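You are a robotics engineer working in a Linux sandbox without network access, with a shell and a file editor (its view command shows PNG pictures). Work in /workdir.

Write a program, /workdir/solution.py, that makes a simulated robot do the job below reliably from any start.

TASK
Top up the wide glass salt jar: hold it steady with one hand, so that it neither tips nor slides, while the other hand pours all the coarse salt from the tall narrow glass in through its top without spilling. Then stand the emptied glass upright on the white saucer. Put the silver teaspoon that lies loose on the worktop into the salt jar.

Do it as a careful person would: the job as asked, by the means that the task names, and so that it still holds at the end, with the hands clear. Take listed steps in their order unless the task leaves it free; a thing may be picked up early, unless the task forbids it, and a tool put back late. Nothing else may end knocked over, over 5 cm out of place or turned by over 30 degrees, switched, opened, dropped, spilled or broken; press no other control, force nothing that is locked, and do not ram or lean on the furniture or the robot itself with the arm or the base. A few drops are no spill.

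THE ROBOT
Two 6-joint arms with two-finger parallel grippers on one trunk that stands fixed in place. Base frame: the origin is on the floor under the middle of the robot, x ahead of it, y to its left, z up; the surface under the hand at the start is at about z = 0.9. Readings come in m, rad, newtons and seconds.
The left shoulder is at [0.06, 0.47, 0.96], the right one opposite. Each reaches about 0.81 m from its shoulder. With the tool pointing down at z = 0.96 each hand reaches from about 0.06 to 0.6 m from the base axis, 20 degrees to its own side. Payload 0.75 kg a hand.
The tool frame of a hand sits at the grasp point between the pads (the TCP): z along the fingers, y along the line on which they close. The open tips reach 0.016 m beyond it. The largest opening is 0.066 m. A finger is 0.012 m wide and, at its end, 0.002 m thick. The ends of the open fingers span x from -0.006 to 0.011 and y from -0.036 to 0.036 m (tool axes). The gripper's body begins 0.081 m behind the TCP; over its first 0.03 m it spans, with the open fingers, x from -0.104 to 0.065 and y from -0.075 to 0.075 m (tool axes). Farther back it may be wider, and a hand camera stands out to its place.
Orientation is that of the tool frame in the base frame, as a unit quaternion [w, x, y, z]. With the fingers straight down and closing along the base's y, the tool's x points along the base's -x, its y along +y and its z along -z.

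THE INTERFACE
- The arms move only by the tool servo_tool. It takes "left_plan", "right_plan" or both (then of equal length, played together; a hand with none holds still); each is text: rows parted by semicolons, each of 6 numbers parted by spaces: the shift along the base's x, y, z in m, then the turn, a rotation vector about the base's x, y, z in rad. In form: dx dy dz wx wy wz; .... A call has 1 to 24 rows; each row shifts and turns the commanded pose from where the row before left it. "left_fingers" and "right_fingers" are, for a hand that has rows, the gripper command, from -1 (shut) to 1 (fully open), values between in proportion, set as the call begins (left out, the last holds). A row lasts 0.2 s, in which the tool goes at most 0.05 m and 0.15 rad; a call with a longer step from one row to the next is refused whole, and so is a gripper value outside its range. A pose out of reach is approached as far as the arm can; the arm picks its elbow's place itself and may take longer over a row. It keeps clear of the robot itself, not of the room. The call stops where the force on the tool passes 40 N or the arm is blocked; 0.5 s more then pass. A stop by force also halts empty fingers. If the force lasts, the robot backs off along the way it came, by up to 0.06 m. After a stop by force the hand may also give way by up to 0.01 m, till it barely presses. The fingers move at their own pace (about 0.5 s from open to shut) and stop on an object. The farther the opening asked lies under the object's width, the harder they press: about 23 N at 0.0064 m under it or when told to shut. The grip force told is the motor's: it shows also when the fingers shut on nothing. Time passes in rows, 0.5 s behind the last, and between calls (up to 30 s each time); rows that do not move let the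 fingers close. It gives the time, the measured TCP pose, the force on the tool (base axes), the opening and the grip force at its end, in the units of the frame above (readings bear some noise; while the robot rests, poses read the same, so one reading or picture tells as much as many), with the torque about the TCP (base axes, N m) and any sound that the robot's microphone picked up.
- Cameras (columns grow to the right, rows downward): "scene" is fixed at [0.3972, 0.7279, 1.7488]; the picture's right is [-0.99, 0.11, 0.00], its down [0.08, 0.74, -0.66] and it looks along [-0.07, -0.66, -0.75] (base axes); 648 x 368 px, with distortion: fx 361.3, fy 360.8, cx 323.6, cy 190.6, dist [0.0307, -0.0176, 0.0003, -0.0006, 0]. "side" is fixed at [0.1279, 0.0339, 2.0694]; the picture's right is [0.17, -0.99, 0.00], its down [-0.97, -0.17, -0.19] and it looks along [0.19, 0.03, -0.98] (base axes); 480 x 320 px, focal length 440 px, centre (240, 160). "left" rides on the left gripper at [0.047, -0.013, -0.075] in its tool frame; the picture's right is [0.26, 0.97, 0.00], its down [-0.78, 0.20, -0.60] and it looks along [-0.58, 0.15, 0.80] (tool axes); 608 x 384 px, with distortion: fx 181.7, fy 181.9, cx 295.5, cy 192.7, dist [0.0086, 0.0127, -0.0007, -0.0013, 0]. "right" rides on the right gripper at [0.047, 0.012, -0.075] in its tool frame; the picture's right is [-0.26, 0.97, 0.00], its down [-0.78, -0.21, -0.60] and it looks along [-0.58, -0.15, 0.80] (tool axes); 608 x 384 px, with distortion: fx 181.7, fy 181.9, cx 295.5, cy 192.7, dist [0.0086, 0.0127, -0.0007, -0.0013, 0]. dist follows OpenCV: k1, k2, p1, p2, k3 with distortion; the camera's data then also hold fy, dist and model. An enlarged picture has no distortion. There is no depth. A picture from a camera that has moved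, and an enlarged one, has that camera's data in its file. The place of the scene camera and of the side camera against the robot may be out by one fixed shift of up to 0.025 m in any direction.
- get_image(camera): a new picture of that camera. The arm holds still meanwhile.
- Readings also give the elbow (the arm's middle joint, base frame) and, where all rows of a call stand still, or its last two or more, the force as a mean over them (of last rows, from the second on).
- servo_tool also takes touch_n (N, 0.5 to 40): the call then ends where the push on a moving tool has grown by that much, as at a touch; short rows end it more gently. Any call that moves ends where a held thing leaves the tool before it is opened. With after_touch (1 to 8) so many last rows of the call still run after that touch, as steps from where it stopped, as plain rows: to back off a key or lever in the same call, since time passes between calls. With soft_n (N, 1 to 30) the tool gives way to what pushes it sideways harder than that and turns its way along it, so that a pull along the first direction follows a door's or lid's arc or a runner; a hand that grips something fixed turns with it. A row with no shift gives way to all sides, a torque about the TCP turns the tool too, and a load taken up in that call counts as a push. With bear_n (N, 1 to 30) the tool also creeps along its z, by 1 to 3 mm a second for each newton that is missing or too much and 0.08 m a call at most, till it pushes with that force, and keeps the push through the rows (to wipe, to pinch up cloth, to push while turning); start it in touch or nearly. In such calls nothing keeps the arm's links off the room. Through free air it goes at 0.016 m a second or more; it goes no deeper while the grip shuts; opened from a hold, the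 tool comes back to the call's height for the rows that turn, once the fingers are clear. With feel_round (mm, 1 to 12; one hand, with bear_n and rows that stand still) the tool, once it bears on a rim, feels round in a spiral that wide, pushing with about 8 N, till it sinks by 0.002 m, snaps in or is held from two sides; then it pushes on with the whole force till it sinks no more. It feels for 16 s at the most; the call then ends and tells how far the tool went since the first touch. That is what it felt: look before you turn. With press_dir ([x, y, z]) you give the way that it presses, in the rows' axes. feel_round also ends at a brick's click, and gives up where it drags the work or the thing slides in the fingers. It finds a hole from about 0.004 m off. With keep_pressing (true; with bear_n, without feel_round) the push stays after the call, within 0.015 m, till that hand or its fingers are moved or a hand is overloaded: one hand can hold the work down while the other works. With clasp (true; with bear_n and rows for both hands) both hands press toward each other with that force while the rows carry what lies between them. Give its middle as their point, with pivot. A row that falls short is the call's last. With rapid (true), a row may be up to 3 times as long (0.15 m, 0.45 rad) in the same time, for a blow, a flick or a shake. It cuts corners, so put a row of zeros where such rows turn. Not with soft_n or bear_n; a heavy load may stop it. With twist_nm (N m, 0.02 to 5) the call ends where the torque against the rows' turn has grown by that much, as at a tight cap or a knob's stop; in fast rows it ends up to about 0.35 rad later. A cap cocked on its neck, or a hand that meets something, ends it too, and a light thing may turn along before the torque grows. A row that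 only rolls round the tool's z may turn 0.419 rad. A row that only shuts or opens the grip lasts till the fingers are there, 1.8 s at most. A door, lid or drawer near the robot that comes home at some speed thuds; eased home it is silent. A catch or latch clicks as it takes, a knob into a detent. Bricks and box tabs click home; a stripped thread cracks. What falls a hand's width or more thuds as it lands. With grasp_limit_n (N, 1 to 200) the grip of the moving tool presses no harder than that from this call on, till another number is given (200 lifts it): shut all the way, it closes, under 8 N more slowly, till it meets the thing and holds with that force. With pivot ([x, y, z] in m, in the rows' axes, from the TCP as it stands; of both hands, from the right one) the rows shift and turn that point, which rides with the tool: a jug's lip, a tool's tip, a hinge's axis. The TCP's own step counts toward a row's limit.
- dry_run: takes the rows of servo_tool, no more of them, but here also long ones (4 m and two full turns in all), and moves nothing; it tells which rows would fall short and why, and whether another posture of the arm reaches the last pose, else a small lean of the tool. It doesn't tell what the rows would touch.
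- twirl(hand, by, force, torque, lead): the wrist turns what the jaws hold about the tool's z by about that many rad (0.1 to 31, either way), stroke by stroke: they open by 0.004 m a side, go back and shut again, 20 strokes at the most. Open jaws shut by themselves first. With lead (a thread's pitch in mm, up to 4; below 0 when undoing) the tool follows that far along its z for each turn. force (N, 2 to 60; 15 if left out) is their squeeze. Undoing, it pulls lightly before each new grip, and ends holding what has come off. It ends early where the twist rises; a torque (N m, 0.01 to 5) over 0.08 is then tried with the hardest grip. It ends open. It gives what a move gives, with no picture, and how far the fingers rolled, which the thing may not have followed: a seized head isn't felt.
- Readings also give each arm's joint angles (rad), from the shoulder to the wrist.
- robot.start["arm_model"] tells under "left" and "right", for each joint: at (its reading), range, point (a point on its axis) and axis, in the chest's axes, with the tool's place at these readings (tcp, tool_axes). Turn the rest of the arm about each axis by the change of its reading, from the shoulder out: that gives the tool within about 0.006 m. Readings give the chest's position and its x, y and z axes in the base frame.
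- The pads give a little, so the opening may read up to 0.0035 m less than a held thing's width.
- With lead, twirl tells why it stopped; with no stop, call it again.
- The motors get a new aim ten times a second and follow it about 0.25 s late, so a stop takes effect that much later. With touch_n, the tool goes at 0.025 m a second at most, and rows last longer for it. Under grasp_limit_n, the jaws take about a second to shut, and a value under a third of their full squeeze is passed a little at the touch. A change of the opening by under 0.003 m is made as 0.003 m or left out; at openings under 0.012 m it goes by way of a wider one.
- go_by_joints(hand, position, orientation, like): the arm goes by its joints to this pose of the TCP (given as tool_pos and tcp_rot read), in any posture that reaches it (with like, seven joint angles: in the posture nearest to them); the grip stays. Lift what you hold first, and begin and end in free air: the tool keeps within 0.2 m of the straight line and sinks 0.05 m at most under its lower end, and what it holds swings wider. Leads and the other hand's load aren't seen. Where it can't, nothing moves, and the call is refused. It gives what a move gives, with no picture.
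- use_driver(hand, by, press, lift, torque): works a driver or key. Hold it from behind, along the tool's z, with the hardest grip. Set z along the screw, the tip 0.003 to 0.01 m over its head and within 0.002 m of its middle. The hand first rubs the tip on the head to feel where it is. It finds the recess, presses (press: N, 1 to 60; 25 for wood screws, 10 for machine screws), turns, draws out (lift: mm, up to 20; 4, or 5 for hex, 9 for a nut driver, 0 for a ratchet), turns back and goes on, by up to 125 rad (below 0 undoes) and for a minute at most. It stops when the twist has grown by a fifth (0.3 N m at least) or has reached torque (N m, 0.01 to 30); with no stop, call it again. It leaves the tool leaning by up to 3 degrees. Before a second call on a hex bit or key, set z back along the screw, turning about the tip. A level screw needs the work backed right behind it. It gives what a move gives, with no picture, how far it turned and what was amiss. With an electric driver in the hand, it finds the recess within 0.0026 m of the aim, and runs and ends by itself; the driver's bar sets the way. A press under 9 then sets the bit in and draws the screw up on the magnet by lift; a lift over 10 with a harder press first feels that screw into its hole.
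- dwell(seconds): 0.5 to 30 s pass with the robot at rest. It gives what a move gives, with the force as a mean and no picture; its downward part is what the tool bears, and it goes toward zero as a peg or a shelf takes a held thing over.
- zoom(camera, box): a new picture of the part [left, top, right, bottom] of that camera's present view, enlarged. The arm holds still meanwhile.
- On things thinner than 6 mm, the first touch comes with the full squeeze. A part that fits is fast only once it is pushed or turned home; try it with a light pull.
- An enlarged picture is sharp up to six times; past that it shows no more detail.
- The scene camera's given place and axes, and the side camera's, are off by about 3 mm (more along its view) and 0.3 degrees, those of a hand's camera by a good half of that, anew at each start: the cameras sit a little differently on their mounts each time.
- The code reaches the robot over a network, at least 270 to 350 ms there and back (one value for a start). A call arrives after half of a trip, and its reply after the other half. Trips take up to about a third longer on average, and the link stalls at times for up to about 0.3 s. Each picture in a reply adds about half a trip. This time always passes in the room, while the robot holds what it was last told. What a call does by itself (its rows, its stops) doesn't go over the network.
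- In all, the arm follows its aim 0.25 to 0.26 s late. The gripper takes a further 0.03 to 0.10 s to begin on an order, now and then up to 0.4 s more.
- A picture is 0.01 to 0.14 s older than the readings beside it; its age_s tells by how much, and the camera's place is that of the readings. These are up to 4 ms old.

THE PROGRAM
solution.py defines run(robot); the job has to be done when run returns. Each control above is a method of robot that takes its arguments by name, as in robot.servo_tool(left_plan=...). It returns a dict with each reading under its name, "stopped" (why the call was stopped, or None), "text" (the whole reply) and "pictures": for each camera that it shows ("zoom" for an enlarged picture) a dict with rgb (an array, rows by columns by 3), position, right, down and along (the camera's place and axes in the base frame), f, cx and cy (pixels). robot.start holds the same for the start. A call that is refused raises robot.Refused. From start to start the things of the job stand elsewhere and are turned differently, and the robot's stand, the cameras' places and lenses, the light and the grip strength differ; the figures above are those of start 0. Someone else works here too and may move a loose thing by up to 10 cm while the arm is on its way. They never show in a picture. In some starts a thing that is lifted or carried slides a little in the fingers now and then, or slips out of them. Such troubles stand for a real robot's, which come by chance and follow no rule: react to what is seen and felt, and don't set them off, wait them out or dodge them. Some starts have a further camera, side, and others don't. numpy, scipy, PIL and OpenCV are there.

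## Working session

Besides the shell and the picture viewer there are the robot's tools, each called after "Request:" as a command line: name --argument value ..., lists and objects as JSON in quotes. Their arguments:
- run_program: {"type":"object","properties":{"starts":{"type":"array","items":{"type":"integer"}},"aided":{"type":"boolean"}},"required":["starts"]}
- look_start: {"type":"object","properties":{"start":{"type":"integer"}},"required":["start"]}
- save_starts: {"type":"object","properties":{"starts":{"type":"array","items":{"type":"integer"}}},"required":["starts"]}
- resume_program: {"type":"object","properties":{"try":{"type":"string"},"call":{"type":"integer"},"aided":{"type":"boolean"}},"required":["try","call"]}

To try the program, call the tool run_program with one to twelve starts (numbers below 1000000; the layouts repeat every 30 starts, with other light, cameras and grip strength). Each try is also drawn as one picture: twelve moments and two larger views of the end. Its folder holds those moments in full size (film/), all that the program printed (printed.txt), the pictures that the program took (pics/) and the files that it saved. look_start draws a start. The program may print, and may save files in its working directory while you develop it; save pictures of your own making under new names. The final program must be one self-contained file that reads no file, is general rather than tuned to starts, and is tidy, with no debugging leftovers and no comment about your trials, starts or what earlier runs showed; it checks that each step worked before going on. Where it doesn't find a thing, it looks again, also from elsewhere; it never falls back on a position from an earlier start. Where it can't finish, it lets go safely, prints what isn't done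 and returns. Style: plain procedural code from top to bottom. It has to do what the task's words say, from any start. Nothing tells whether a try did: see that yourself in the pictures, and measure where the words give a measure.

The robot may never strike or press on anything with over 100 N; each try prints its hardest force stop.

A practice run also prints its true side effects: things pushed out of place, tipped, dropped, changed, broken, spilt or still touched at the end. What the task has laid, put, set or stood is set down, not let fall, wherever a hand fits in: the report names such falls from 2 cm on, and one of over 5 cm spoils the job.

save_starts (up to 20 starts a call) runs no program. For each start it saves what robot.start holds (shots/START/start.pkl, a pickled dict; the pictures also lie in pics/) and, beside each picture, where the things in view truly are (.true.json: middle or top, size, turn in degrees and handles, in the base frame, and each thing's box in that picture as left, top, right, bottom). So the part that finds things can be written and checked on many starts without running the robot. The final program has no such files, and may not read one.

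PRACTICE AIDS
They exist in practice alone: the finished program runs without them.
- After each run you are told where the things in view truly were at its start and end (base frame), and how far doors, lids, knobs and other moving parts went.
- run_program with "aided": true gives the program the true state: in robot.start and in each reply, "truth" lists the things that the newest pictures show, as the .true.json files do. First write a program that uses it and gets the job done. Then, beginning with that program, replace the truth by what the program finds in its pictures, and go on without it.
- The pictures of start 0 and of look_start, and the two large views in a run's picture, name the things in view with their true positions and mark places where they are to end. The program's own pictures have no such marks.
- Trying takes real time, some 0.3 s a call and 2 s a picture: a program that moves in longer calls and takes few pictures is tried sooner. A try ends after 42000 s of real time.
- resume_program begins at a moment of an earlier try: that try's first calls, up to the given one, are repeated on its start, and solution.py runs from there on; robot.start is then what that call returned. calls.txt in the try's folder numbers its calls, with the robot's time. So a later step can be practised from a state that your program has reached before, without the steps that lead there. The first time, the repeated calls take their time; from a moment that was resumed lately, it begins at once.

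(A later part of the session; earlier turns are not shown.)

```bash
cd /workdir; cat parts/10_head.py parts/20_kin.py parts/30_cam.py parts/40_cal.py
```

```text
"""Top up the salt jar, stand the emptied glass on the saucer, put the teaspoon into the jar.

Lengths are in metres and angles in radians, in the robot's base frame.  A pose is a pair
(position, axes).  The dict `world` holds all that the program has found out so far.
"""
import itertools

import cv2
import numpy as np
from scipy import ndimage
from scipy.spatial import cKDTree
from scipy.spatial.transform import Rotation

TOP = 0.9                                   # height of the worktop
HANDS = ("left", "right")
UP = np.array([0.0, 0.0, 1.0])
DEG = np.pi / 180


# ---------------------------------------------------------------- arm geometry

def about(axis, angle):
    """Rotation matrices about the coordinate axis 0, 1 or 2."""
    angle = np.asarray(angle, float)
    i, j = (axis + 1) % 3, (axis + 2) % 3
    turn = np.zeros(angle.shape + (3, 3))
    turn[..., axis, axis] = 1
    turn[..., i, i] = turn[..., j, j] = np.cos(angle)
    turn[..., j, i] = np.sin(angle)
    turn[..., i, j] = -np.sin(angle)
    return turn


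def from_rotvec(vector):
    return Rotation.from_rotvec(vector).as_matrix()


def to_rotvec(turn):
    return Rotation.from_matrix(turn).as_rotvec()


def heading_vector(angle):
    return np.stack([np.cos(angle), np.sin(angle), np.zeros_like(angle)], -1)


def combinations(*choices):
    """One row for each way of taking a value from every list."""
    return np.stack(np.meshgrid(*choices), -1).reshape(-1, len(choices))


def tool_axes(heading, pitch, roll=0.0):
    """Axes of a tool that points along `heading`, `pitch` below the level."""
    return about(2, heading) @ about(1, np.pi / 2 + pitch) @ about(2, roll)


def read_arm(start, hand):
    """Link lengths, joint senses and ranges of one arm, from the robot's own model."""
    model = start["arm_model"][hand]
    used = [i for i, (low, high) in enumerate(model["range"]) if high > low]
    point = np.array(model["point"])[used] + start["chest position"]
    tcp = np.array(model["tcp"]) + start["chest position"]
    upper, fore = point[2] - point[1], point[4] - point[2]
    sense = np.ones(6)
    sense[[0, 3, 5]] = np.sign(model["axis"][0][2])
    return {"used": used, "sense": sense, "shoulder": point[1],
            "upper": np.linalg.norm(upper), "fore": np.linalg.norm(fore),
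            "hand": np.linalg.norm(tcp - point[4]),
            "bend": np.arctan2(upper[0], upper[2]) - model["at"][1],
            "range": np.sort(np.array(model["range"])[used] * sense[:, None], axis=1)}


def forward(arm, joints):
    """Elbow, wrist, TCP and tool axes at these joint angles."""
    waist, shoulder, elbow, fore_roll, wrist_bend, roll = np.moveaxis(joints, -1, 0)
    base = about(2, waist)
    elbow_at = arm["shoulder"] + arm["upper"] * (base @ about(1, shoulder + arm["bend"]))[..., 2]
    forearm = base @ about(1, shoulder + elbow)
    wrist_at = elbow_at + arm["fore"] * forearm[..., 2]
    axes = forearm @ about(2, fore_roll) @ about(1, wrist_bend) @ about(2, roll)
    return elbow_at, wrist_at, wrist_at + arm["hand"] * axes[..., 2], axes


def inverse(arm, position, axes):
    """Joint angles (elbow up) for these poses; NaN where one is out of reach."""
    wrist = position - arm["hand"] * axes[..., 2] - arm["shoulder"]
    upper, fore = arm["upper"], arm["fore"]
    span = np.linalg.norm(wrist, axis=-1)
    span = np.where((span < upper + fore) & (span > 0.05), span, np.nan)
    waist = np.arctan2(wrist[..., 1], wrist[..., 0])
    lean = np.arccos(wrist[..., 2] / span)
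    shoulder = lean - np.arccos((upper**2 + span**2 - fore**2) / (2 * upper * span)) - arm["bend"]
    forearm = lean + np.arccos((fore**2 + span**2 - upper**2) / (2 * fore * span))
    rest = np.swapaxes(about(2, waist) @ about(1, forearm), -1, -2) @ axes
    return np.stack([waist, shoulder, forearm - shoulder,
                     np.arctan2(rest[..., 1, 2], rest[..., 0, 2]),
                     np.arccos(np.clip(rest[..., 2, 2], -1, 1)),
                     np.arctan2(rest[..., 2, 1], -rest[..., 2, 0])], -1)


# ---------------------------------------------------------------- cameras

# The calibration is one vector: for each arm its joints' offsets, for each camera the error
# of its mount (shift, turn), and the shift that the fixed cameras have in common.
OFFSETS = {"left": slice(0, 6), "right": slice(6, 12)}
MOUNTS = {"left": slice(12, 18), "right": slice(18, 24), "scene": slice(24, 30), "side": slice(30, 36)}
COMMON_SHIFT = slice(36, 39)
CALIBRATION_SPREAD = np.r_[np.tile([0.01, 0.01, 0.01, 0.035, 0.035, 0.045], 2),
                           np.tile([0.002] * 3 + [0.003] * 3, 2),
                           np.tile([0.004] * 3 + [0.006] * 3, 2), [0.012] * 3]
GREENNESS = np.array([-0.7, 1, -0.3], np.float32)


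def make_shot(world, camera, picture):
    """A picture with its camera's data and the robot's posture at that time."""
    left, _, right = np.linalg.svd(np.array([picture[k] for k in ("right", "down", "along")]).T)
    rgb = np.asarray(picture["rgb"], np.float32)
    return {"camera": camera, "light": np.log(rgb.mean(-1) + 12), "green": np.log(rgb + 30) @ GREENNESS,
            "place": np.array(picture["position"], float), "axes": left @ right,
            "focal": np.array([picture["f"], picture.get("fy", picture["f"])]),
            "centre": np.array([picture["cx"], picture["cy"]]) - 0.5,
            "dist": np.array(picture.get("dist", np.zeros(5)), float),
            "joints": dict(world["joints"]), "opening": dict(world["opening"])}


def camera_pose(world, shot, calibration=None):
    """Where the camera of a shot truly was."""
    calibration = world["calibration"] if calibration is None else calibration
    camera = shot["camera"]
    shift, turn = np.split(calibration[MOUNTS[camera]], 2)
    if camera not in HANDS:
        return shot["place"] + shift + calibration[COMMON_SHIFT], from_rotvec(turn) @ shot["axes"]
    joints = shot["joints"][camera]
    _, _, tcp, axes = forward(world["arm"][camera], np.array([joints, joints + calibration[OFFSETS[camera]]]))
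    return (tcp[1] + axes[1] @ (axes[0].T @ (shot["place"] - tcp[0]) + shift),
            axes[1] @ from_rotvec(turn) @ axes[0].T @ shot["axes"])


def to_pixels(shot, pose, points):
    """Pixels of points; far outside the picture for those behind or beside the camera."""
    local = (points - pose[0]) @ pose[1]
    ahead = np.hypot(local[..., 0], local[..., 1]) < 2.3 * local[..., 2]
    depth = np.where(ahead, local[..., 2], 1.0)
    x, y = local[..., 0] / depth, local[..., 1] / depth
    if shot["dist"].any():
        k1, k2, p1, p2, k3 = shot["dist"]
        r2 = x * x + y * y
        scale = 1 + r2 * (k1 + r2 * (k2 + r2 * k3))
        x, y = (x * scale + 2 * p1 * x * y + p2 * (r2 + 2 * x * x),
                y * scale + 2 * p2 * x * y + p1 * (r2 + 2 * y * y))
    pixels = np.stack([x, y], -1) * shot["focal"] + shot["centre"]
    return np.where(ahead[..., None], pixels, -1e4).astype(np.float32)


def pixel_rays(shot, pixels):
    """Unit rays through pixels, in the camera's axes."""
    flat = cv2.undistortPoints(((pixels - shot["centre"]) / shot["focal"]).reshape(-1, 1, 2), np.eye(3), shot["dist"])
    rays = np.concatenate([flat.reshape(pixels.shape), np.ones(pixels.shape[:-1] + (1,))], -1)
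    return rays / np.linalg.norm(rays, axis=-1, keepdims=True)


def sample(image, pixels):
    """The image's values at these pixels; 0 outside it."""
    flat = pixels.reshape(-1, 2)
    rows = np.pad(flat, ((0, -len(flat) % 1024), (0, 0))).reshape(-1, 1024, 2)
    values = cv2.remap(image, rows, None, cv2.INTER_LINEAR)
    return values.reshape((-1,) + image.shape[2:])[:len(flat)].reshape(pixels.shape[:-1] + image.shape[2:])


def on_level(pose, rays, height=TOP):
    """Where rays, given in the camera's axes, meet a level plane."""
    along = rays @ pose[1].T
    return pose[0] + along * ((height - pose[0][2]) / along[..., 2:])


# ---------------------------------------------------------------- calibration by the worktop's speckle

CELL = 0.00125                              # one cell of a plan view of the worktop
PLAN = np.stack(np.meshgrid(np.arange(0.14, 0.82, CELL), np.arange(-0.62, 0.68, CELL), [TOP],
                            indexing="ij"), -1)[:, :, 0].astype(np.float32)
PATCH = 18                                  # half the side of a matched patch, in cells


def to_cells(points):
    """Where points lie in a plan view, as its pixels."""
    return ((points - PLAN[0, 0])[..., 1::-1] / CELL).astype(np.float32)


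def blur_within(image, mask, sigma):
    weight = mask.astype(np.float32)
    return cv2.GaussianBlur(image * weight, (0, 0), sigma) / (cv2.GaussianBlur(weight, (0, 0), sigma) + 1e-4)


def plan_view(world, shot):
    """The bare worktop's speckle in a shot, seen from above, and how coarsely each cell is seen."""
    pose = camera_pose(world, shot)
    pixels = to_pixels(shot, pose, PLAN)
    rays = PLAN - pose[0].astype(np.float32)
    coarse = (rays @ pose[1][:, 2]) * np.linalg.norm(rays, axis=-1) / (shot["focal"][0] * (pose[0][2] - TOP))
    seen = (sample(open_view(world, shot), pixels) > 0.99) & (coarse < 0.006)
    if not seen.any():
        return np.zeros(seen.shape, np.float32), np.full(seen.shape, np.inf)
    light, tint = sample(shot["light"], pixels), blur_within(sample(shot["green"], pixels), seen, 2.5)
    middle = seen & (np.abs(PLAN[..., 0] - 0.47) < 0.2) & (np.abs(PLAN[..., 1]) < 0.45)
    middle = middle if middle.any() else seen
    level, grey = np.percentile(light[middle], 40), np.percentile(tint[middle], 60)
    smooth = blur_within(light, seen, 1.0)
    speckle = smooth - blur_within(light, seen, 6.0)
    foreign = (smooth > level + 0.85) | (smooth < level - 0.7) | (np.abs(speckle) > 0.55) | (tint < grey - 0.07)
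    bare = seen & (cv2.dilate((seen & foreign).astype(np.uint8), np.ones((7, 7), np.uint8)) == 0)
    speckle = np.clip(smooth - blur_within(light, bare, 6.0), -0.2, 0.3) * bare
    return speckle, np.where(bare, coarse, np.inf)


def bare_worktop(world, shot):
    """Mask of the cells of a plan view that surely show the worktop, by speckle that runs in all directions."""
    speckle, coarse = plan_view(world, shot)
    texture = cv2.cornerMinEigenVal(cv2.GaussianBlur(speckle, (0, 0), 1.5), 21)
    return np.isfinite(coarse) & (blur_within(texture > 0.007**2, np.isfinite(coarse), 10) > 0.6)


def worktop_map(world, camera):
    """The plan views of a fixed camera's survey shots, joined."""
    speckle, finest = np.zeros(PLAN.shape[:2], np.float32), np.full(PLAN.shape[:2], np.inf)
    for shot in world["survey"][camera]:
        view, coarse = plan_view(world, shot)
        better = coarse < finest
        speckle[better], finest[better] = view[better], coarse[better]
    pose = camera_pose(world, shot)
    return {"shot": shot, "pose": pose, "speckle": speckle, "bare": np.isfinite(finest)}


def match_patches(view, bare, chart, reach):
    """Worktop points of a plan view, and where the same speckle lies in a map."""
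    cover = cv2.blur((bare & chart["bare"]).astype(np.float32), (2 * PATCH + 1,) * 2)
    wide = PATCH + reach
    usable = np.zeros(bare.shape, bool)
    usable[wide:-wide, wide:-wide] = cover[wide:-wide, wide:-wide] > 0.85
    step = max(10, int(np.sqrt(usable.sum() / 120)))
    here, there = [], []
    for i, j in np.argwhere(usable[::step, ::step]) * step:
        fit = cv2.matchTemplate(chart["speckle"][i - wide:i + wide + 1, j - wide:j + wide + 1],
                                view[i - PATCH:i + PATCH + 1, j - PATCH:j + PATCH + 1], cv2.TM_CCOEFF_NORMED)
        _, best, _, (b, a) = cv2.minMaxLoc(fit)
        if best < 0.5 or min(a, b) == 0 or max(a, b) == 2 * reach:
            continue
        sides = np.array([fit[[a - 1, a + 1], b], fit[a, [b - 1, b + 1]]])
        bend = 2 * best - sides.sum(1)
        if bend.min() > 0.02:
            peak = np.array([a, b]) - reach + (sides[:, 1] - sides[:, 0]) / (2 * bend)
            here.append(PLAN[i, j])
            there.append(PLAN[i, j] + np.r_[CELL * peak, 0])
    here, there = np.array(here).reshape(-1, 3), np.array(there).reshape(-1, 3)
    apart = np.linalg.norm(here[:, None] - here, axis=-1)
    differ = np.linalg.norm((there - here)[:, None] - (there - here), axis=-1)
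    agreed = ((apart < 0.1) & (differ < 0.002 + 0.1 * apart)).sum(1) > np.maximum(3, 0.5 * (apart < 0.1).sum(1))
    return here[agreed], there[agreed]


def link_to_maps(world, shot, reach):
    """Tie a shot to the fixed cameras by the speckle that both show; return the number of ties."""
    view, coarse = plan_view(world, shot)
    pose = camera_pose(world, shot)
    shot["ties"] = []
    for camera, chart in world["maps"].items():
        if camera != shot["camera"]:
            here, there = match_patches(view, np.isfinite(coarse), chart, reach)
            if len(here) >= 6:
                shot["ties"].append(((here - pose[0]) @ pose[1], chart["shot"],
                                     (there - chart["pose"][0]) @ chart["pose"][1]))
    return sum(len(tie[0]) for tie in shot["ties"])


def tie_gaps(world, shot, calibration=None):
    """How far apart the two rays of each of a shot's ties meet the worktop."""
    pose = camera_pose(world, shot, calibration)
    return np.concatenate([np.zeros((0, 2))] + [
        (on_level(pose, rays) - on_level(camera_pose(world, other, calibration), other_rays))[:, :2]
        for rays, other, other_rays in shot["ties"]])


def fit_calibration(world):
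    """The calibration under which all ties close best (reweighted Gauss-Newton steps)."""
    count = len(CALIBRATION_SPREAD)
    for tolerance in (0.02, 0.006, 0.002, 0.001):
        now = world["calibration"]
        normal, slope = np.eye(count), now / CALIBRATION_SPREAD
        for shot in world["tied"]:
            gaps = tie_gaps(world, shot)
            weight = 20 / (len(gaps) + 20) / (1 + (gaps**2).sum(1) / tolerance**2) / 0.001**2
            change = np.array([(tie_gaps(world, shot, now + 0.01 * step) - gaps).ravel() / 0.01
                               for step in np.diag(CALIBRATION_SPREAD)])
            normal += (change * np.repeat(weight, 2)) @ change.T
            slope += (change * np.repeat(weight, 2)) @ gaps.ravel()
        world["calibration"] = now - np.linalg.solve(normal, slope) * CALIBRATION_SPREAD


def calibrate(world, shots, reaches):
    """Add shots to the calibration, matching them anew with ever smaller search ranges."""
    world["tied"] += shots
    for reach in reaches:
        world["maps"] = {camera: worktop_map(world, camera) for camera in world["survey"]}
        for shot in shots:
            link_to_maps(world, shot, reach)
        fit_calibration(world)
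```

```bash
cd /workdir; cat parts/50_room.py parts/55_move.py
```

```text
# ---------------------------------------------------------------- room for the arms

JAR_RADIUS, JAR_HEIGHT, JAR_WALL = 0.063, 0.119, 0.005
GLASS_RADIUS, GLASS_FOOT, GLASS_HEIGHT = 0.031, 0.026, 0.125
SAUCER_RADIUS, SAUCER_HEIGHT, SAUCER_WELL = 0.062, 0.014, 0.0065
SPOON_LENGTH = 0.135
OPEN = 0.066
CLUTTER_HEIGHT = 0.15                       # assumed at most for whatever else stands on the worktop
HEADROOM = 0.5                              # under the wall cupboards
STRETCHED = 0.8                             # with a straighter elbow the joints' friction reads as a large force
VOXEL = 0.01
SPACE = np.stack(np.meshgrid(np.arange(0.14, 0.82, VOXEL), np.arange(-0.62, 0.68, VOXEL),
                             TOP + np.arange(0.01, 0.3, VOXEL), indexing="ij"), -1)

# The round things as tubes: inner radius, outer radius, height.
TUBES = {"jar": (JAR_RADIUS - JAR_WALL, JAR_RADIUS, JAR_HEIGHT), "glass": (0, GLASS_RADIUS, GLASS_HEIGHT),
         "saucer": (0, SAUCER_RADIUS, SAUCER_HEIGHT)}

# Bodies as balls (x, y, z, radius) in the tool's frame; a finger's y counts from its pad.
FINGER = np.array([[0.002, 0.003, 0.011, 0.005], [-0.005, 0.005, 0, 0.006], [0.007, 0.005, 0, 0.006],
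                   [-0.010, 0.008, -0.015, 0.008], [0.009, 0.008, -0.015, 0.008],
                   [-0.014, 0.011, -0.030, 0.011], [0.009, 0.011, -0.030, 0.011],
                   [-0.019, 0.014, -0.048, 0.014], [0.011, 0.014, -0.048, 0.014], [-0.005, 0.012, -0.068, 0.02]])
PALM = np.array([[-0.005, y, -0.088, 0.022] for y in np.linspace(-0.06, 0.06, 5)]
                + [[0.048, 0, -0.084, 0.021], [0.025, 0, -0.1, 0.02], [-0.01, 0, -0.116, 0.035],
                   [-0.055, 0, -0.12, 0.025], [-0.086, 0, -0.114, 0.032],
                   [0, 0, -0.155, 0.035], [0, 0, -0.2, 0.04]])
NO_LOAD = np.zeros((0, 4))


def carry_points(pose, points):
    """Points given in the frame of each pose, in the frame that the poses are given in."""
    return pose[0][..., None, :] + points @ np.swapaxes(pose[1], -1, -2)


def arm_balls(arm, joints, opening, load=NO_LOAD):
    """Centres and radii of the balls that make up an arm: first the fingers, then its load."""
    elbow, wrist, tcp, axes = forward(arm, joints)
    finger = FINGER + [0, opening / 2, 0, 0]
    rigid = np.vstack([finger, finger * [1, -1, 1, 1], load, PALM])
    links = [start[..., None, :] + np.linspace(0, 0.8, 5)[:, None] * (end - start)[..., None, :]
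             for start, end in ((elbow, wrist), (elbow, arm["shoulder"]))]
    return (np.concatenate([carry_points((tcp, axes), rigid[:, :3])] + links, -2).astype(np.float32),
            np.r_[rigid[:, 3], [0.045] * 10].astype(np.float32))


def open_view(world, shot):
    """Mask of the pixels of a shot that no arm hides."""
    rows, columns = shot["light"].shape
    grid = np.stack(np.meshgrid(np.arange(0, columns, 4), np.arange(0, rows, 4)), -1).astype(np.float32) + 1.5
    rays = pixel_rays(shot, grid)
    place, axes = camera_pose(world, shot)
    hidden = np.zeros(grid.shape[:2], bool)
    for hand in HANDS:
        joints = shot["joints"][hand] + world["calibration"][OFFSETS[hand]]
        centres, radii = arm_balls(world["arm"][hand], joints, shot["opening"][hand])
        if hand == shot["camera"]:
            centres, radii = centres[:2 * len(FINGER)], radii[:2 * len(FINGER)] + 0.001
        else:
            radii = radii + 0.012
        local = (centres - place) @ axes
        hidden |= (rays @ local.T > np.sqrt(np.maximum((local**2).sum(1) - radii**2, 0))).any(-1)
    mask = cv2.resize((~hidden).astype(np.float32), (columns, rows), interpolation=cv2.INTER_LINEAR)
    return np.pad(mask[2:-2, 2:-2], 2)


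def clutter_distances(occupied):
    """Distance from each voxel to the nearest edge of an occupied one."""
    occupied = occupied & (SPACE[..., 2] < TOP + CLUTTER_HEIGHT) & (SPACE[..., 0] > 0.28)
    return ((ndimage.distance_transform_edt(~occupied) - 0.7) * VOXEL).astype(np.float32)


def covering_discs(name):
    """Level discs (x, y, z, radius) that stand for a thing, in its frame."""
    if name == "spoon":
        return SPOON
    _, radius, height = TUBES[name]
    return combinations([0], [0], np.linspace(0, height, 8), [radius])


def map_clutter(world, shots):
    """Whatever else stands about: the space through which no shot sees bare worktop or a thing of the job."""
    occupied = np.ones(SPACE.shape[:3], bool)
    for shot in shots:
        eye = camera_pose(world, shot)[0]
        known = (shot["bare"] | (PLAN[..., 0] < 0.3)).astype(np.uint8)
        for name, pose in world["things"].items():
            discs = covering_discs(name)
            for middle, radius in zip(carry_points(pose, discs[:, :3]), discs[:, 3]):
                spread = (eye[2] - TOP) / (eye[2] - middle[2])
                centre = to_cells(eye + spread * (middle - eye))
                cv2.circle(known, np.rint(centre).astype(int), int((spread * radius + 0.012) / CELL), 1, -1)
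        known = cv2.morphologyEx(known, cv2.MORPH_CLOSE, np.ones((11, 11), np.uint8))
        landing = eye + (SPACE - eye) * (eye[2] - TOP) / np.maximum(eye[2] - SPACE[..., 2:], 1e-3)
        occupied &= sample(known, to_cells(landing)) == 0
    world["clutter"] = clutter_distances(occupied)


def ball_gaps(centres, others, other_radii):
    """Distance from each centre to the nearest of some other balls."""
    gaps = np.full(centres.shape[:-1], np.inf, np.float32)
    for radius in np.unique(other_radii):
        nearest = cKDTree(others[..., other_radii == radius, :].reshape(-1, 3))
        gaps = np.minimum(gaps, nearest.query(centres, distance_upper_bound=0.15)[0] - radius)
    return gaps


def clearance(world, hand, joints, opening, load=NO_LOAD, touching=(), other=None):
    """Least gap between an arm and the room.  Fingers and load may come near what is named in `touching`.

    The other arm counts where it is now, unless `other` gives its balls.
    """
    centres, radii = arm_balls(world["arm"][hand], joints, opening, load)
    height = centres[..., 2] - TOP
    voxels = np.clip(np.rint((centres - SPACE[0, 0, 0]) / VOXEL), 0, np.array(SPACE.shape[:3]) - 1).astype(int)
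    gaps = {"worktop": height,
            "cupboards": np.maximum(HEADROOM - height, 0.5 - centres[..., 0]),
            "clutter": world["clutter"][voxels[..., 0], voxels[..., 1], voxels[..., 2]]}
    for name, (inner, outer, top) in TUBES.items():
        if name in world["things"]:
            foot, axes = world["things"][name]
            local = (centres - foot) @ axes
            apart, along = np.hypot(local[..., 0], local[..., 1]), local[..., 2]
            gaps[name] = np.hypot(apart - np.clip(apart, inner, outer), along - np.clip(along, 0, top))
    if other is None:
        twin = HANDS[1 - HANDS.index(hand)]
        other = arm_balls(world["arm"][twin], true_joints(world, twin), world["opening"][twin], world["load"][twin])
    gaps["arm"] = ball_gaps(centres, *other) - 0.008
    for name in touching:
        if name in gaps:
            gaps[name][..., :2 * len(FINGER) + len(load)] = 1
    return (np.min(list(gaps.values()), 0) - radii).min(-1)


def over_edge(places):
    """Cost of holding a thing at these places, if they are near or beyond the worktop's front edge."""
    return np.clip((0.34 - places[..., 0]) / 0.04, 0, 1.5)


def strain(world, hand, joints):
    """Cost of postures: below 1 while well away from joint limits, full stretch and a straight wrist."""
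    arm = world["arm"][hand]
    spare = np.minimum(joints - arm["range"][:, 0], arm["range"][:, 1] - joints).min(-1)
    flexed = joints[..., 2] - arm["bend"]
    return (np.exp((0.18 - spare) / 0.04) + np.exp((0.38 - flexed) / 0.07) + 4 * np.maximum(STRETCHED - flexed, 0)
            + np.exp((0.3 - joints[..., 4]) / 0.06))


def effort(world, hand, joints, opening, margin=0.008, **details):
    """Cost of postures from strain and from gaps narrower than `margin`; large where out of reach."""
    cost = np.full(joints.shape[:-1], 1e4)
    fair = strain(world, hand, joints) < 1e3
    if fair.any():
        tight = (margin - clearance(world, hand, joints[fair], opening, **details)) / (0.5 * margin)
        cost[fair] = strain(world, hand, joints[fair]) + np.where(tight < 3, np.exp(np.minimum(tight, 3)), 7 * tight)
    return cost


# ---------------------------------------------------------------- moving

# How far each joint trails its aim, and how far the arm's weight pulls it off: at no reach, and more for each metre.
FRICTION = np.array([[0.003, 0.002, 0.003, 0.003, 0.005, 0.003], [0, 0.038, 0.016, 0, 0, 0]])
SAG = np.array([[0, 0.018, -0.005, 0, 0, 0], [0, -0.09, 0, 0, 0, 0]])
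TOUCH = 12                                  # newtons of push that friction does not explain


def take_readings(world, reply):
    for hand in HANDS:
        arm = world["arm"][hand]
        world["joints"][hand] = np.array(reply[hand + "_joint angles"])[arm["used"]] * arm["sense"]
        world["opening"][hand] = reply[hand + "_opening"]
        world["push"][hand] = reply[hand + "_contact_force"][2]


def true_joints(world, hand):
    return world["joints"][hand] + world["calibration"][OFFSETS[hand]]


def tool_pose(world, hand):
    return forward(world["arm"][hand], true_joints(world, hand))[2:]


def steps_between(arm, joints):
    """Shift and turn of the tool from each posture to the next."""
    _, _, tcp, axes = forward(arm, joints)
    return np.hstack([np.diff(tcp, axis=0), to_rotvec(axes[1:] @ np.swapaxes(axes[:-1], -1, -2))])


def rows_needed(steps):
    return np.maximum(np.linalg.norm(steps[:, :3], axis=1) / 0.045, np.linalg.norm(steps[:, 3:], axis=1) / 0.14)


def play_rows(robot, world, hand, rows, **options):
    """Send rows to the servo, in as many calls as it takes; False if one was cut short."""
    for part in np.array_split(rows, -(-len(rows) // 24)):
        plan = "; ".join(" ".join(f"{value:.6f}" for value in row) for row in part)
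        reply = robot.servo_tool(**{hand + "_plan": plan}, **options)
        take_readings(world, reply)
        world["stop"] = reply["stopped"] or ""
        if world["stop"] or "out of reach" in reply["text"]:
            world["aim"][hand] = world["joints"][hand]
            return False
    return True


def aim_along(robot, world, hand, aims):
    """Take the joints' aim through these values; False if the arm was stopped."""
    steps = steps_between(world["arm"][hand], np.vstack([world["aim"][hand], aims]))
    parts = np.maximum(np.ceil(rows_needed(steps)), 1).astype(int)
    world["aim"][hand] = aims[-1]
    return play_rows(robot, world, hand, np.repeat(steps / parts[:, None], parts, axis=0))


def softness(world, hand, joints):
    """Friction and sag of the joints in these postures, with what has been learnt about the sag."""
    arm = world["arm"][hand]
    reach = np.linalg.norm((forward(arm, joints)[1] - arm["shoulder"])[..., :2], axis=-1, keepdims=True)
    return FRICTION[0] + reach * FRICTION[1], SAG[0] + reach * SAG[1] + world["sag"][hand]


def lead_through(robot, world, hand, path, pace, boldness):
    """Move through postures, as they are read, leading each joint by a share of its friction."""
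    length = rows_needed(steps_between(world["arm"][hand], path))
    along = np.r_[0, np.cumsum(np.maximum(length, np.abs(np.diff(path, axis=0)).max(1) / 0.2) + 1e-6)]
    count = int(np.ceil(along[-1] / pace)) + 2
    speeds = np.minimum(np.minimum(np.arange(count), np.arange(count)[::-1]) + 1, 3)
    marks = np.r_[0, np.cumsum(speeds)] * along[-1] / speeds.sum()
    path = np.array([np.interp(marks, along, joint) for joint in path.T]).T
    friction, sag = softness(world, hand, path)
    aims, lead = [], (world["aim"][hand] - path[0] - sag[0]) / friction[0]
    for i in range(1, len(path)):
        lead = np.clip(lead + 6 * (path[i] - path[i - 1]) / friction[i],
                       np.minimum(lead, -boldness), np.maximum(lead, boldness))
        aims.append(path[i] + sag[i] + lead * friction[i])
    if not aim_along(robot, world, hand, aims + aims[-1:]):
        return False
    moved = np.abs(path[-1] - path[0])
    missed = aims[-1] - world["joints"][hand] - sag[-1] - np.sign(lead) * friction[-1]
    missed *= (np.abs(lead) > 0.99) & (moved > 0.01)
    credible = 0.006 + 0.1 * moved.max()
    world["sag"][hand] = np.clip(world["sag"][hand] + np.clip(missed, -credible, credible), -0.06, 0.06)
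    return True


def unbroken(path):
    """Whether all postures of a path are in reach, with no flip of the wrist between them."""
    return np.abs(np.diff(path, axis=-2)).max((-1, -2)) < 1.1


def follow(robot, world, hand, path, pace=0.7, boldness=1.0):
    """Move through a list of true postures; False if that can't be done or the arm was stopped.

    A stretched arm that is stopped by force goes on more slowly, since friction alone can cause that.
    """
    path = np.vstack([true_joints(world, hand), path]) - world["calibration"][OFFSETS[hand]]
    for slowing in (1, 0.6, 0.4, 0.4):
        if unbroken(path) and lead_through(robot, world, hand, path, slowing * pace, boldness):
            return True
        now = world["joints"][hand]
        if not unbroken(path) or "force" not in world["stop"] or now[2] - world["arm"][hand]["bend"] > STRETCHED:
            break
        detours = np.linalg.norm(path[:-1] - now, axis=1) + np.linalg.norm(path[1:] - now, axis=1)
        path = np.vstack([now, path[1 + (detours - np.linalg.norm(np.diff(path, axis=0), axis=1)).argmin():]])
    return False


def settle(robot, world, hand, pose, within):
    """Take out what is left between the tool and a pose close by."""
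    for boldness in (0.4, 0.6, 0.8):
        if np.linalg.norm(tool_pose(world, hand)[0] - pose[0]) < within:
            break
        if not follow(robot, world, hand, inverse(world["arm"][hand], *pose), boldness=boldness):
            return False
    return True


def relax(robot, world, hand):
    """Take the lead off the joints, so that the arm rests where it is and does not creep."""
    joints = world["joints"][hand]
    return aim_along(robot, world, hand, [joints + softness(world, hand, joints)[1]])


def go_straight(robot, world, hand, pose, pace=0.35, within=np.inf):
    """Move the tool in a straight line; False if that is out of reach or the arm was stopped."""
    position, axes = tool_pose(world, hand)
    share = np.linspace(0, 1, 13)[1:, None]
    path = inverse(world["arm"][hand], position + share * (pose[0] - position),
                   from_rotvec(share * to_rotvec(pose[1] @ axes.T)) @ axes)
    return follow(robot, world, hand, path, pace) and settle(robot, world, hand, pose, within)


def raised(pose, height):
    return pose[0] + height * UP, pose[1]


def shift_aim(robot, world, hand, height):
    arm = world["arm"][hand]
    aim = inverse(arm, *raised(forward(arm, world["aim"][hand])[2:], height))
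    return unbroken([world["aim"][hand], aim]) and aim_along(robot, world, hand, [aim])


def sink_to_touch(robot, world, hand, pose, gap, step=0.002):
    """Sink toward a pose, the last `gap` in small steps, till the hand touches down; False if it doesn't.

    It has touched when it stalls with more push than the joints' friction takes up; it then eases off.
    """
    if not go_straight(robot, world, hand, raised(pose, gap), 0.15):
        return False
    heights = [tool_pose(world, hand)[0][2]]
    while len(heights) < 30 and heights[-1] > pose[0][2] - 0.02 and shift_aim(robot, world, hand, -step):
        heights.append(tool_pose(world, hand)[0][2])
        if len(heights) > 2 and heights[-3] - heights[-1] < 0.6 * step and world["push"][hand] > TOUCH:
            return shift_aim(robot, world, hand, 1.7 * step)
    return False


def set_fingers(robot, world, hand, opening, force=200):
    options = {hand + "_fingers": float(np.clip(2 * opening / OPEN - 1, -1, 1)), "grasp_limit_n": force}
    play_rows(robot, world, hand, np.zeros((1, 6)), **options)
    return world["opening"][hand]


def risk(world, hand, joints):
    """Cost of postures that carry a thing out over the worktop's edge, or tilt the glass while it has salt in it."""
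    _, _, tcp, axes = forward(world["arm"][hand], joints)
    cost = over_edge(tcp) * (len(world["load"][hand]) > 0)
    if world["holding"][hand] == "glass" and not world["poured"]:
        cost += np.exp((0.45 - axes[..., 2, :] @ world["grip"][hand][1][:, 2]) / 0.06)
    return np.minimum(np.nan_to_num(cost), 100)


def find_route(world, hand, start, goal, postures, spread):
    """A smooth and clear path between two settings, which `postures` turns into joint angles; or None."""
    share = np.linspace(0, 1, 26)[:, None]
    blend = np.hstack([(1 - share)**3, 3 * share * (1 - share)**2, 3 * share**2 * (1 - share), share**3])
    best = np.array([start, (2 * start + goal) / 3, (start + 2 * goal) / 3, goal])
    random, free = np.random.default_rng(0), np.linspace(0, 1, 60)[:, None, None] * np.array([0, 1, 1, 0])[:, None]
    for scales in ((1, 1), (2, 2, 2, 1), (3, 3, 3, 3, 2, 1)):
        for scale in scales + (0.6, 0.3, 0.15):
            curves = best + scale * spread * free * random.normal(size=(60, 4, len(start)))
            paths = postures(blend @ curves)
            cost = effort(world, hand, paths, world["opening"][hand], 0.02, load=world["load"][hand])
            cost += risk(world, hand, paths)
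            steps = np.nan_to_num(np.linalg.norm(np.diff(paths, axis=1) * [1, 1, 1, 0.4, 0.4, 0.3], axis=-1), nan=1)
            total = (steps * (1 + cost[:, 1:] + cost[:, :-1])).sum(1) + 1e3 * (steps > 0.3).sum(1)
            best, path, worst = curves[total.argmin()], paths[total.argmin()], cost[total.argmin()]
        if total.min() < 1e3 and worst.max() < max(6, 1.2 * worst[[0, -1]].max()):
            return path


def route_to(world, hand, pose):
    """Any clear path of a hand to a pose; or None."""
    joints = inverse(world["arm"][hand], *pose)
    if np.isfinite(joints).all():
        return find_route(world, hand, true_joints(world, hand), joints, lambda settings: settings,
                          np.array([0.3, 0.5, 0.5, 0.3, 0.5, 0.2]))


def travel(robot, world, hand, pose):
    """Take a hand to a pose by any clear way; False if there is none or the arm was stopped."""
    path = route_to(world, hand, pose)
    return path is not None and follow(robot, world, hand, path)
```

```bash
cd /workdir; cat parts/60_plan.py parts/65_spoon.py
```

```text
# ---------------------------------------------------------------- planning the pour

SIDE_GRASPS = ((6 * DEG, 0.077), (12 * DEG, 0.067), (18 * DEG, 0.057), (24 * DEG, 0.051))  # tool's pitch and height
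GRASP_AHEAD = 0.004                         # the glass's axis lies this far beyond the TCP
STAND_OFF = 0.08                            # a hand pauses this far before what it takes
RIM_OPENING = 0.034
CAMERA = np.array([0.047, 0, -0.075])       # a hand's camera, in its tool's frame
PINCH_RADIUS = 0.0565                       # fingers that shut here leave the jar in its place
HEADINGS = np.arange(-90, 150, 7.5) * DEG
NOBODY = (np.full((1, 3), 9.0), np.zeros(1))

# The pour: tilt of the glass, its lip's distance before the jar's axis and height over the jar's rim.
POUR = np.array([[1, 0.095, 0.032], [20, 0.078, 0.047], [40, 0.05, 0.056], [55, 0.033, 0.053], [70, 0.027, 0.042],
                 [85, 0.025, 0.03], [100, 0.024, 0.02], [115, 0.022, 0.016], [130, 0.02, 0.018],
                 [141, 0.02, 0.02], [151, 0.02, 0.022]]) * [DEG, 1, 1]


def side_grip(pitch, height, roll=0.0):
    """Pose of the glass's foot in the frame of a tool that has taken it from the side."""
    axes = tool_axes(0.0, pitch, roll)
    return -height * axes[2] + [0, 0, GRASP_AHEAD], axes.T


def glass_balls(grip):
    rings = [np.c_[(radius - size) * heading_vector(np.arange(count) * 2 * np.pi / count) + height * UP, [size] * count]
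             for radius, height, size, count in ((GLASS_FOOT, 0.006, 0.008, 6), (0.028, 0.035, 0.028, 1),
                                                 (0.029, 0.07, 0.029, 1), (0.03, 0.096, 0.03, 1),
                                                 (GLASS_RADIUS, 0.119, 0.008, 8))]
    balls = np.vstack(rings)
    return np.c_[carry_points(grip, balls[:, :3]), balls[:, 3]]


def tool_for(grip, place, axes):
    """The tool pose that brings a gripped thing to this pose."""
    tool = axes @ grip[1].T
    return place - tool @ grip[0], tool


def backed_off(pose, distance):
    return pose[0] - distance * pose[1][..., 2], pose[1]


def pour_poses(jar, heading, side, dip, short):
    """Poses of the glass as it rolls to one side about an axis that dips below `heading`.

    The lip keeps `short` of the jar's middle, on the hand's side, which saves reach.
    """
    tilt, back, rise = POUR.T[:, :, None]
    roll = side * np.arccos((np.cos(tilt[:, 0]) - np.sin(dip)**2) / np.cos(dip)**2)
    axes = about(2, heading) @ about(1, dip) @ about(0, roll) @ about(1, -dip)
    mouth = axes[..., 2]
    toward = mouth * [1, 1, 0] / np.sin(tilt)
    lip = jar - back * toward + short[..., None] * (0.4 * toward - heading_vector(heading)) + (JAR_HEIGHT + rise) * UP
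    return lip - GLASS_RADIUS * (np.cos(tilt) * toward - np.sin(tilt) * UP) - GLASS_HEIGHT * mouth, axes


def posture_distance(one, other):
    return np.nan_to_num((((one - other) * [1, 1, 1, 0.6, 0.5, 0.3])**2).sum(-1), nan=1e4)


def misgiving(world, hand, joints):
    """Cost of postures like those in which a hand has already failed to take hold of something."""
    return sum(2.5 * np.exp(-posture_distance(joints, missed) / 0.06) for missed in world["missed"][hand])


def cheapest(options, limit):
    fair = [option for option in options if option["cost"] < limit]
    return min(fair, key=lambda option: option["cost"], default=None)


def without(world, name):
    return {**world, "things": {key: thing for key, thing in world["things"].items() if key != name}}


def side_approaches(world, grip, foot):
    """Cost and posture, for each of HEADINGS, of the open right hand round a glass that stands at `foot`."""
    pose = tool_for(grip, foot, about(2, HEADINGS))
    line = [backed_off(pose, distance)[0] for distance in np.linspace(0, STAND_OFF, 4)]
    joints = inverse(world["arm"]["right"], np.array(line), pose[1])
    cost = effort(without(world, "glass"), "right", joints, OPEN, other=NOBODY).max(0)
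    return cost + 3 * posture_distance(joints[0], joints[-1]) + misgiving(world, "right", joints[0]), joints[0]


def pour_options(world, grip, other=NOBODY):
    """Ways to pour with this grip, with their cost, the later way to the saucer included."""
    ways = combinations(HEADINGS, [-1, 1], np.array([-8, 0, 7, 13]) * DEG, [0, 0.014, 0.026])
    poses = pour_poses(world["things"]["jar"][0], *ways.T[:, :, None])
    joints = inverse(world["arm"]["right"], *tool_for(grip, *poses))
    cost = effort(without(world, "glass"), "right", joints, 2 * GLASS_FOOT, load=glass_balls(grip), other=other).max(1)
    cost += posture_distance(joints[:, 1:], joints[:, :-1]).sum(1) + (ways[:, 3] / 0.015)**2 + 1e4 * ~unbroken(joints)
    cost += 1.5 * over_edge(poses[0]).max(1)
    placing, at_saucer = side_approaches(world, grip, world["things"]["saucer"][0] + SAUCER_WELL * UP)
    cost += (placing + 0.2 * posture_distance(joints[:, :1], at_saucer)).min(1)
    return ways, joints, cost


def off_rim(pose, share=1):
    """The pose from which the hand comes down on the jar's rim, or a share of the way to it."""
    return pose[0] + share * 0.027 * (UP - pose[1][..., 2]), pose[1]


def rim_holds(world):
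    """Left-hand poses that pinch the jar's rim, with the way in as postures, and their cost.

    Those cost more from which the hand's camera would see the rim edge on.
    """
    azimuth, sense, pitch, roll = combinations(np.arange(24) * 15 * DEG, [-1, 1],
                                               np.array([35, 45, 60, 75, 90]) * DEG, [0, np.pi]).T
    heading = azimuth + sense * np.pi / 2
    position = (world["things"]["jar"][0] + (JAR_HEIGHT - 0.004) * UP + PINCH_RADIUS * heading_vector(azimuth)
                + 0.008 * np.cos(pitch)[:, None] * heading_vector(heading))
    axes = tool_axes(heading, pitch, roll)
    joints = inverse(world["arm"]["left"], *off_rim((position, axes), np.array([0, 0.5, 1])[:, None, None]))
    cost = effort(world, "left", joints, 0.03, touching=["jar"], other=NOBODY).max(0) + np.cos(pitch)**2
    cost += np.clip(120 * (0.055 - (axes @ CAMERA)[:, 2]), 0, None) + misgiving(world, "left", joints[0])
    good = cost < 20
    return position[good], axes[good], joints[:, good], cost[good]


def choose_pour(world, options):
    """Of several ways to pour, the best one that leaves room for a hand on the rim."""
    position, axes, joints, hold_cost = rim_holds(world)
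    centres, radii = arm_balls(world["arm"]["left"], joints[0], 0.01)
    best = None
    for option in sorted(options, key=lambda option: option["cost"])[:60]:
        if option["cost"] > 30 or not len(position):
            break
        swept = arm_balls(world["arm"]["right"], option["postures"], OPEN, glass_balls(option["grip"]))
        gap = (ball_gaps(centres, *swept) - radii).min(-1)
        cost = option["cost"] + hold_cost + np.exp((0.02 - gap) / 0.008)
        if cost.min() < (best["cost"] if best else 30):
            best = {**option, "cost": cost.min(), "hold": (position[cost.argmin()], axes[cost.argmin()])}
    return best


def plan_hold(world):
    """The best pour with the glass as it is gripped, together with a hold of the jar; or None."""
    grip, now = world["grip"]["right"], true_joints(world, "right")
    return choose_pour(world, [{"cost": cost + 0.3 * posture_distance(joints[0], now), "grip": grip, "postures": joints}
                               for _, joints, cost in zip(*pour_options(world, grip))])


def plan_grasp(world):
    """The best grasp of the glass that also allows a pour and a hold of the jar; or None."""
    options = []
    for pitch, height in SIDE_GRASPS:
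        grip = side_grip(pitch, height)
        taking, at_glass = side_approaches(world, grip, world["things"]["glass"][0])
        for _, joints, cost in zip(*pour_options(world, grip)):
            total = cost + taking + 0.3 * posture_distance(joints[0], at_glass) - 5 * (pitch - 24 * DEG)
            options.append({"cost": total.min(), "grip": grip, "postures": joints,
                            "axes": about(2, HEADINGS[total.argmin()])})
    return choose_pour(world, options)


def plan_regrasp(world):
    """The best grasp of the emptied glass with which it can be stood on the saucer; or None."""
    options = []
    for pitch, height in SIDE_GRASPS:
        grip = side_grip(pitch, height)
        taking, _ = side_approaches(world, grip, world["things"]["glass"][0])
        placing, _ = side_approaches(world, grip, world["things"]["saucer"][0] + SAUCER_WELL * UP)
        options.append({"cost": taking.min() + placing.min(), "grip": grip,
                        "axes": about(2, HEADINGS[taking.argmin()])})
    return cheapest(options, 30)


def plan_pour(world, stage=None):
    """The best way to pour and its postures; or None.  With `stage`, one that goes on from the present posture."""
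    ways, joints, cost = pour_options(world, world["grip"]["right"], None)
    apart = posture_distance(joints[:, stage or 0], true_joints(world, "right"))
    cost += 0.3 * apart if stage is None else np.where(apart < 0.1, 30 * apart, 1e4)
    if cost.min() < 40:
        return ways[cost.argmin()], joints[cost.argmin()]


def plan_glass_rest(world, grip, near):
    """An open spot near a place, on which the gripped glass can be stood and taken anew: its cost and place."""
    spots = combinations(np.arange(0.34, 0.59, 0.04), np.arange(-0.38, 0.07, 0.04), [TOP])
    spots = np.vstack([[np.clip(near[0], 0.34, 0.62), near[1], TOP], spots])
    for name, room in (("jar", 0.13), ("saucer", 0.11), ("spoon", 0.11)):
        if name in world["things"]:
            spots = spots[np.linalg.norm(spots - world["things"][name][0], axis=1) > room]
    cost = sum(side_approaches(world, each, spots[:, None])[0].min(1) for each in (grip, side_grip(*SIDE_GRASPS[-1])))
    cost += 30 * np.linalg.norm((spots - near)[:, :2], axis=1)
    return cost.min(), spots[cost.argmin()]


def mouth_raised(pose):
    """The pose to which the fallen glass is lifted first, so that the salt runs back to its foot."""
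    return pose[0] + 0.03 * UP, from_rotvec(35 * DEG * np.cross(pose[1][..., 2], UP)) @ pose[1]


def plan_righting(world):
    """The best grasp of the fallen glass with which it can be lifted and stood up; or None."""
    foot, axes = world["things"]["glass"]
    spun = axes @ about(2, np.arctan2(-axes[2, 1], -axes[2, 0]) + np.arange(-4, 5) * 8 * DEG)
    options = []
    for pitch, roll, height in combinations(np.arange(0, 57, 8) * DEG, [0, np.pi], [0.06, 0.075]):
        grip = side_grip(pitch, height, roll)
        pose, lifted = tool_for(grip, foot, spun), tool_for(grip, *mouth_raised((foot, spun)))
        joints = np.array([inverse(world["arm"]["right"], *each)
                           for each in (backed_off(pose, STAND_OFF), backed_off(pose, 0.04), pose, lifted)])
        cost = effort(without(world, "glass"), "right", joints, OPEN, other=NOBODY).max(0)
        cost += 3 * posture_distance(joints[1:], joints[:-1]).sum(0) + 5 * spun[:, 2, 1]**2 + 5 * (pitch - 0.5)**2
        cost += misgiving(world, "right", joints[2])
        if cost.min() < 40:
            options.append({"cost": cost.min() + 100 * (height - 0.06) + plan_glass_rest(world, grip, foot)[0],
                            "grip": grip, "axes": spun[cost.argmin()]})
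    return cheapest(options, 45)


# ---------------------------------------------------------------- planning the spoon's way

SPOON_OPENING = 0.03
AWKWARD = 20                                # a way into the jar that costs more calls for another grip
# Where along the spoon the fingers pinch, and their lean toward the bowl.
# At the handle's wide end, fingers that lean the other way would turn it over.
SPOON_GRIPS = [(along, lean * DEG) for along in (-0.04, -0.022, 0) for lean in (-30, -15, 4, 15, 30, 45)
               if lean > 0 or along > -0.03]
SALT_LEVEL = 0.02                           # the salt in the jar reaches at least this high
SPOON = np.array([[x, 0, 0.005, 0.006] for x in np.linspace(-0.062, 0.02, 9)]
                 + [[0.036, 0, 0.005, 0.011], [0.047, 0, 0.005, 0.014], [0.057, 0, 0.005, 0.011]])


def spoon_grip(along, lean, roll=0.0):
    """Pose of the spoon in the frame of a tool that pinches it `along` from its middle, with the tips on the worktop.

    Fingers that lean toward the bowl grip best: they reach lowest where the tapering handle is widest.
    """
    axes = tool_axes(0.0, np.pi / 2 - lean, roll)
    tips = np.array([[-0.006, 0, 0.016], [0.011, 0, 0.016]]) @ axes.T
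    position = [along, 0, 0] - tips[tips[:, 2].argmin()]
    return -position @ axes, axes.T


def spoon_balls(grip):
    return np.c_[carry_points(grip, SPOON[:, :3]), SPOON[:, 3]]


def spoon_in_jar(jar, floor, heading, slope, twist):
    """Poses of the spoon with its bowl's tip on a level inside the jar, close to the wall."""
    axes = about(2, heading) @ about(1, slope) @ about(0, twist)
    tip = jar + 0.04 * heading_vector(heading) + floor[:, None] * UP
    return tip - axes @ [SPOON_LENGTH / 2, 0, 0.004], axes


def best_way_in(world, grip):
    """The best way to lay the gripped spoon on the salt: its cost, and the tool's pose over the jar and in it."""
    floor, heading, slope, twist = combinations(SALT_LEVEL + np.array([0, 0.012, 0.03]), np.arange(24) * 15 * DEG,
                                                np.array([35, 45, 55, 65]) * DEG, np.arange(-2, 3) * 20 * DEG).T
    position, axes = tool_for(grip, *spoon_in_jar(world["things"]["jar"][0], floor, heading, slope, twist))
    line = position + np.linspace(0, JAR_HEIGHT + 0.025 - floor, 5)[..., None] * UP
    cost = effort(world, "left", inverse(world["arm"]["left"], line, axes), 0.02, load=spoon_balls(grip)).max(0)
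    cost += 4 * (slope - 35 * DEG) + twist**2 + 200 * (floor - SALT_LEVEL)
    best = cost.argmin()
    return cost[best], (line[-1, best], axes[best]), (position[best], axes[best])


def spoon_approaches(world, grip, pose, margin=0.012):
    """Cost of the left hand's way down to a spoon that lies at each pose."""
    position, axes = tool_for(grip, *pose)
    joints = inverse(world["arm"]["left"], position + np.array([0, 0.03, 0.06])[:, None, None] * UP, axes)
    cost = effort(world, "left", joints, SPOON_OPENING, margin, touching=["worktop"]).max(0)
    return cost + misgiving(world, "left", joints[0])


def plan_spoon(world):
    """The best grip on the spoon, if possible one with which it can be laid into the jar; or None."""
    options = []
    for (along, lean), roll in itertools.product(SPOON_GRIPS, (0, np.pi)):
        grip = spoon_grip(along, lean, roll)
        cost = spoon_approaches(world, grip, world["things"]["spoon"])[0]
        if cost < 15:
            cost += lean**2 + 2 * (lean < 0) + 20 * along + min(best_way_in(world, grip)[0], AWKWARD)
            options.append((cost, grip))
    return min(options, key=lambda option: option[0], default=(0, None))[1]


def plan_spoon_rest(world):
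    """The tool pose that lays the gripped spoon down in the open, where it is easy to take again."""
    spots = standing(combinations(np.arange(0.34, 0.55, 0.04), np.arange(0, 0.41, 0.04), np.arange(12) * 30 * DEG))
    grip = world["grip"]["left"]
    position, axes = tool_for(grip, *spots)
    cost = spoon_approaches(world, grip, spots) + spoon_approaches(world, spoon_grip(-0.04, 15 * DEG), spots, 0.03)
    cost += 5 * np.linalg.norm(position - tool_pose(world, "left")[0], axis=1)
    for name in set(TUBES) & set(world["things"]):
        cost += 1e3 * (np.linalg.norm(spots[0] - world["things"][name][0], axis=1) < TUBES[name][1] + 0.1)
    return position[cost.argmin()], axes[cost.argmin()]
```

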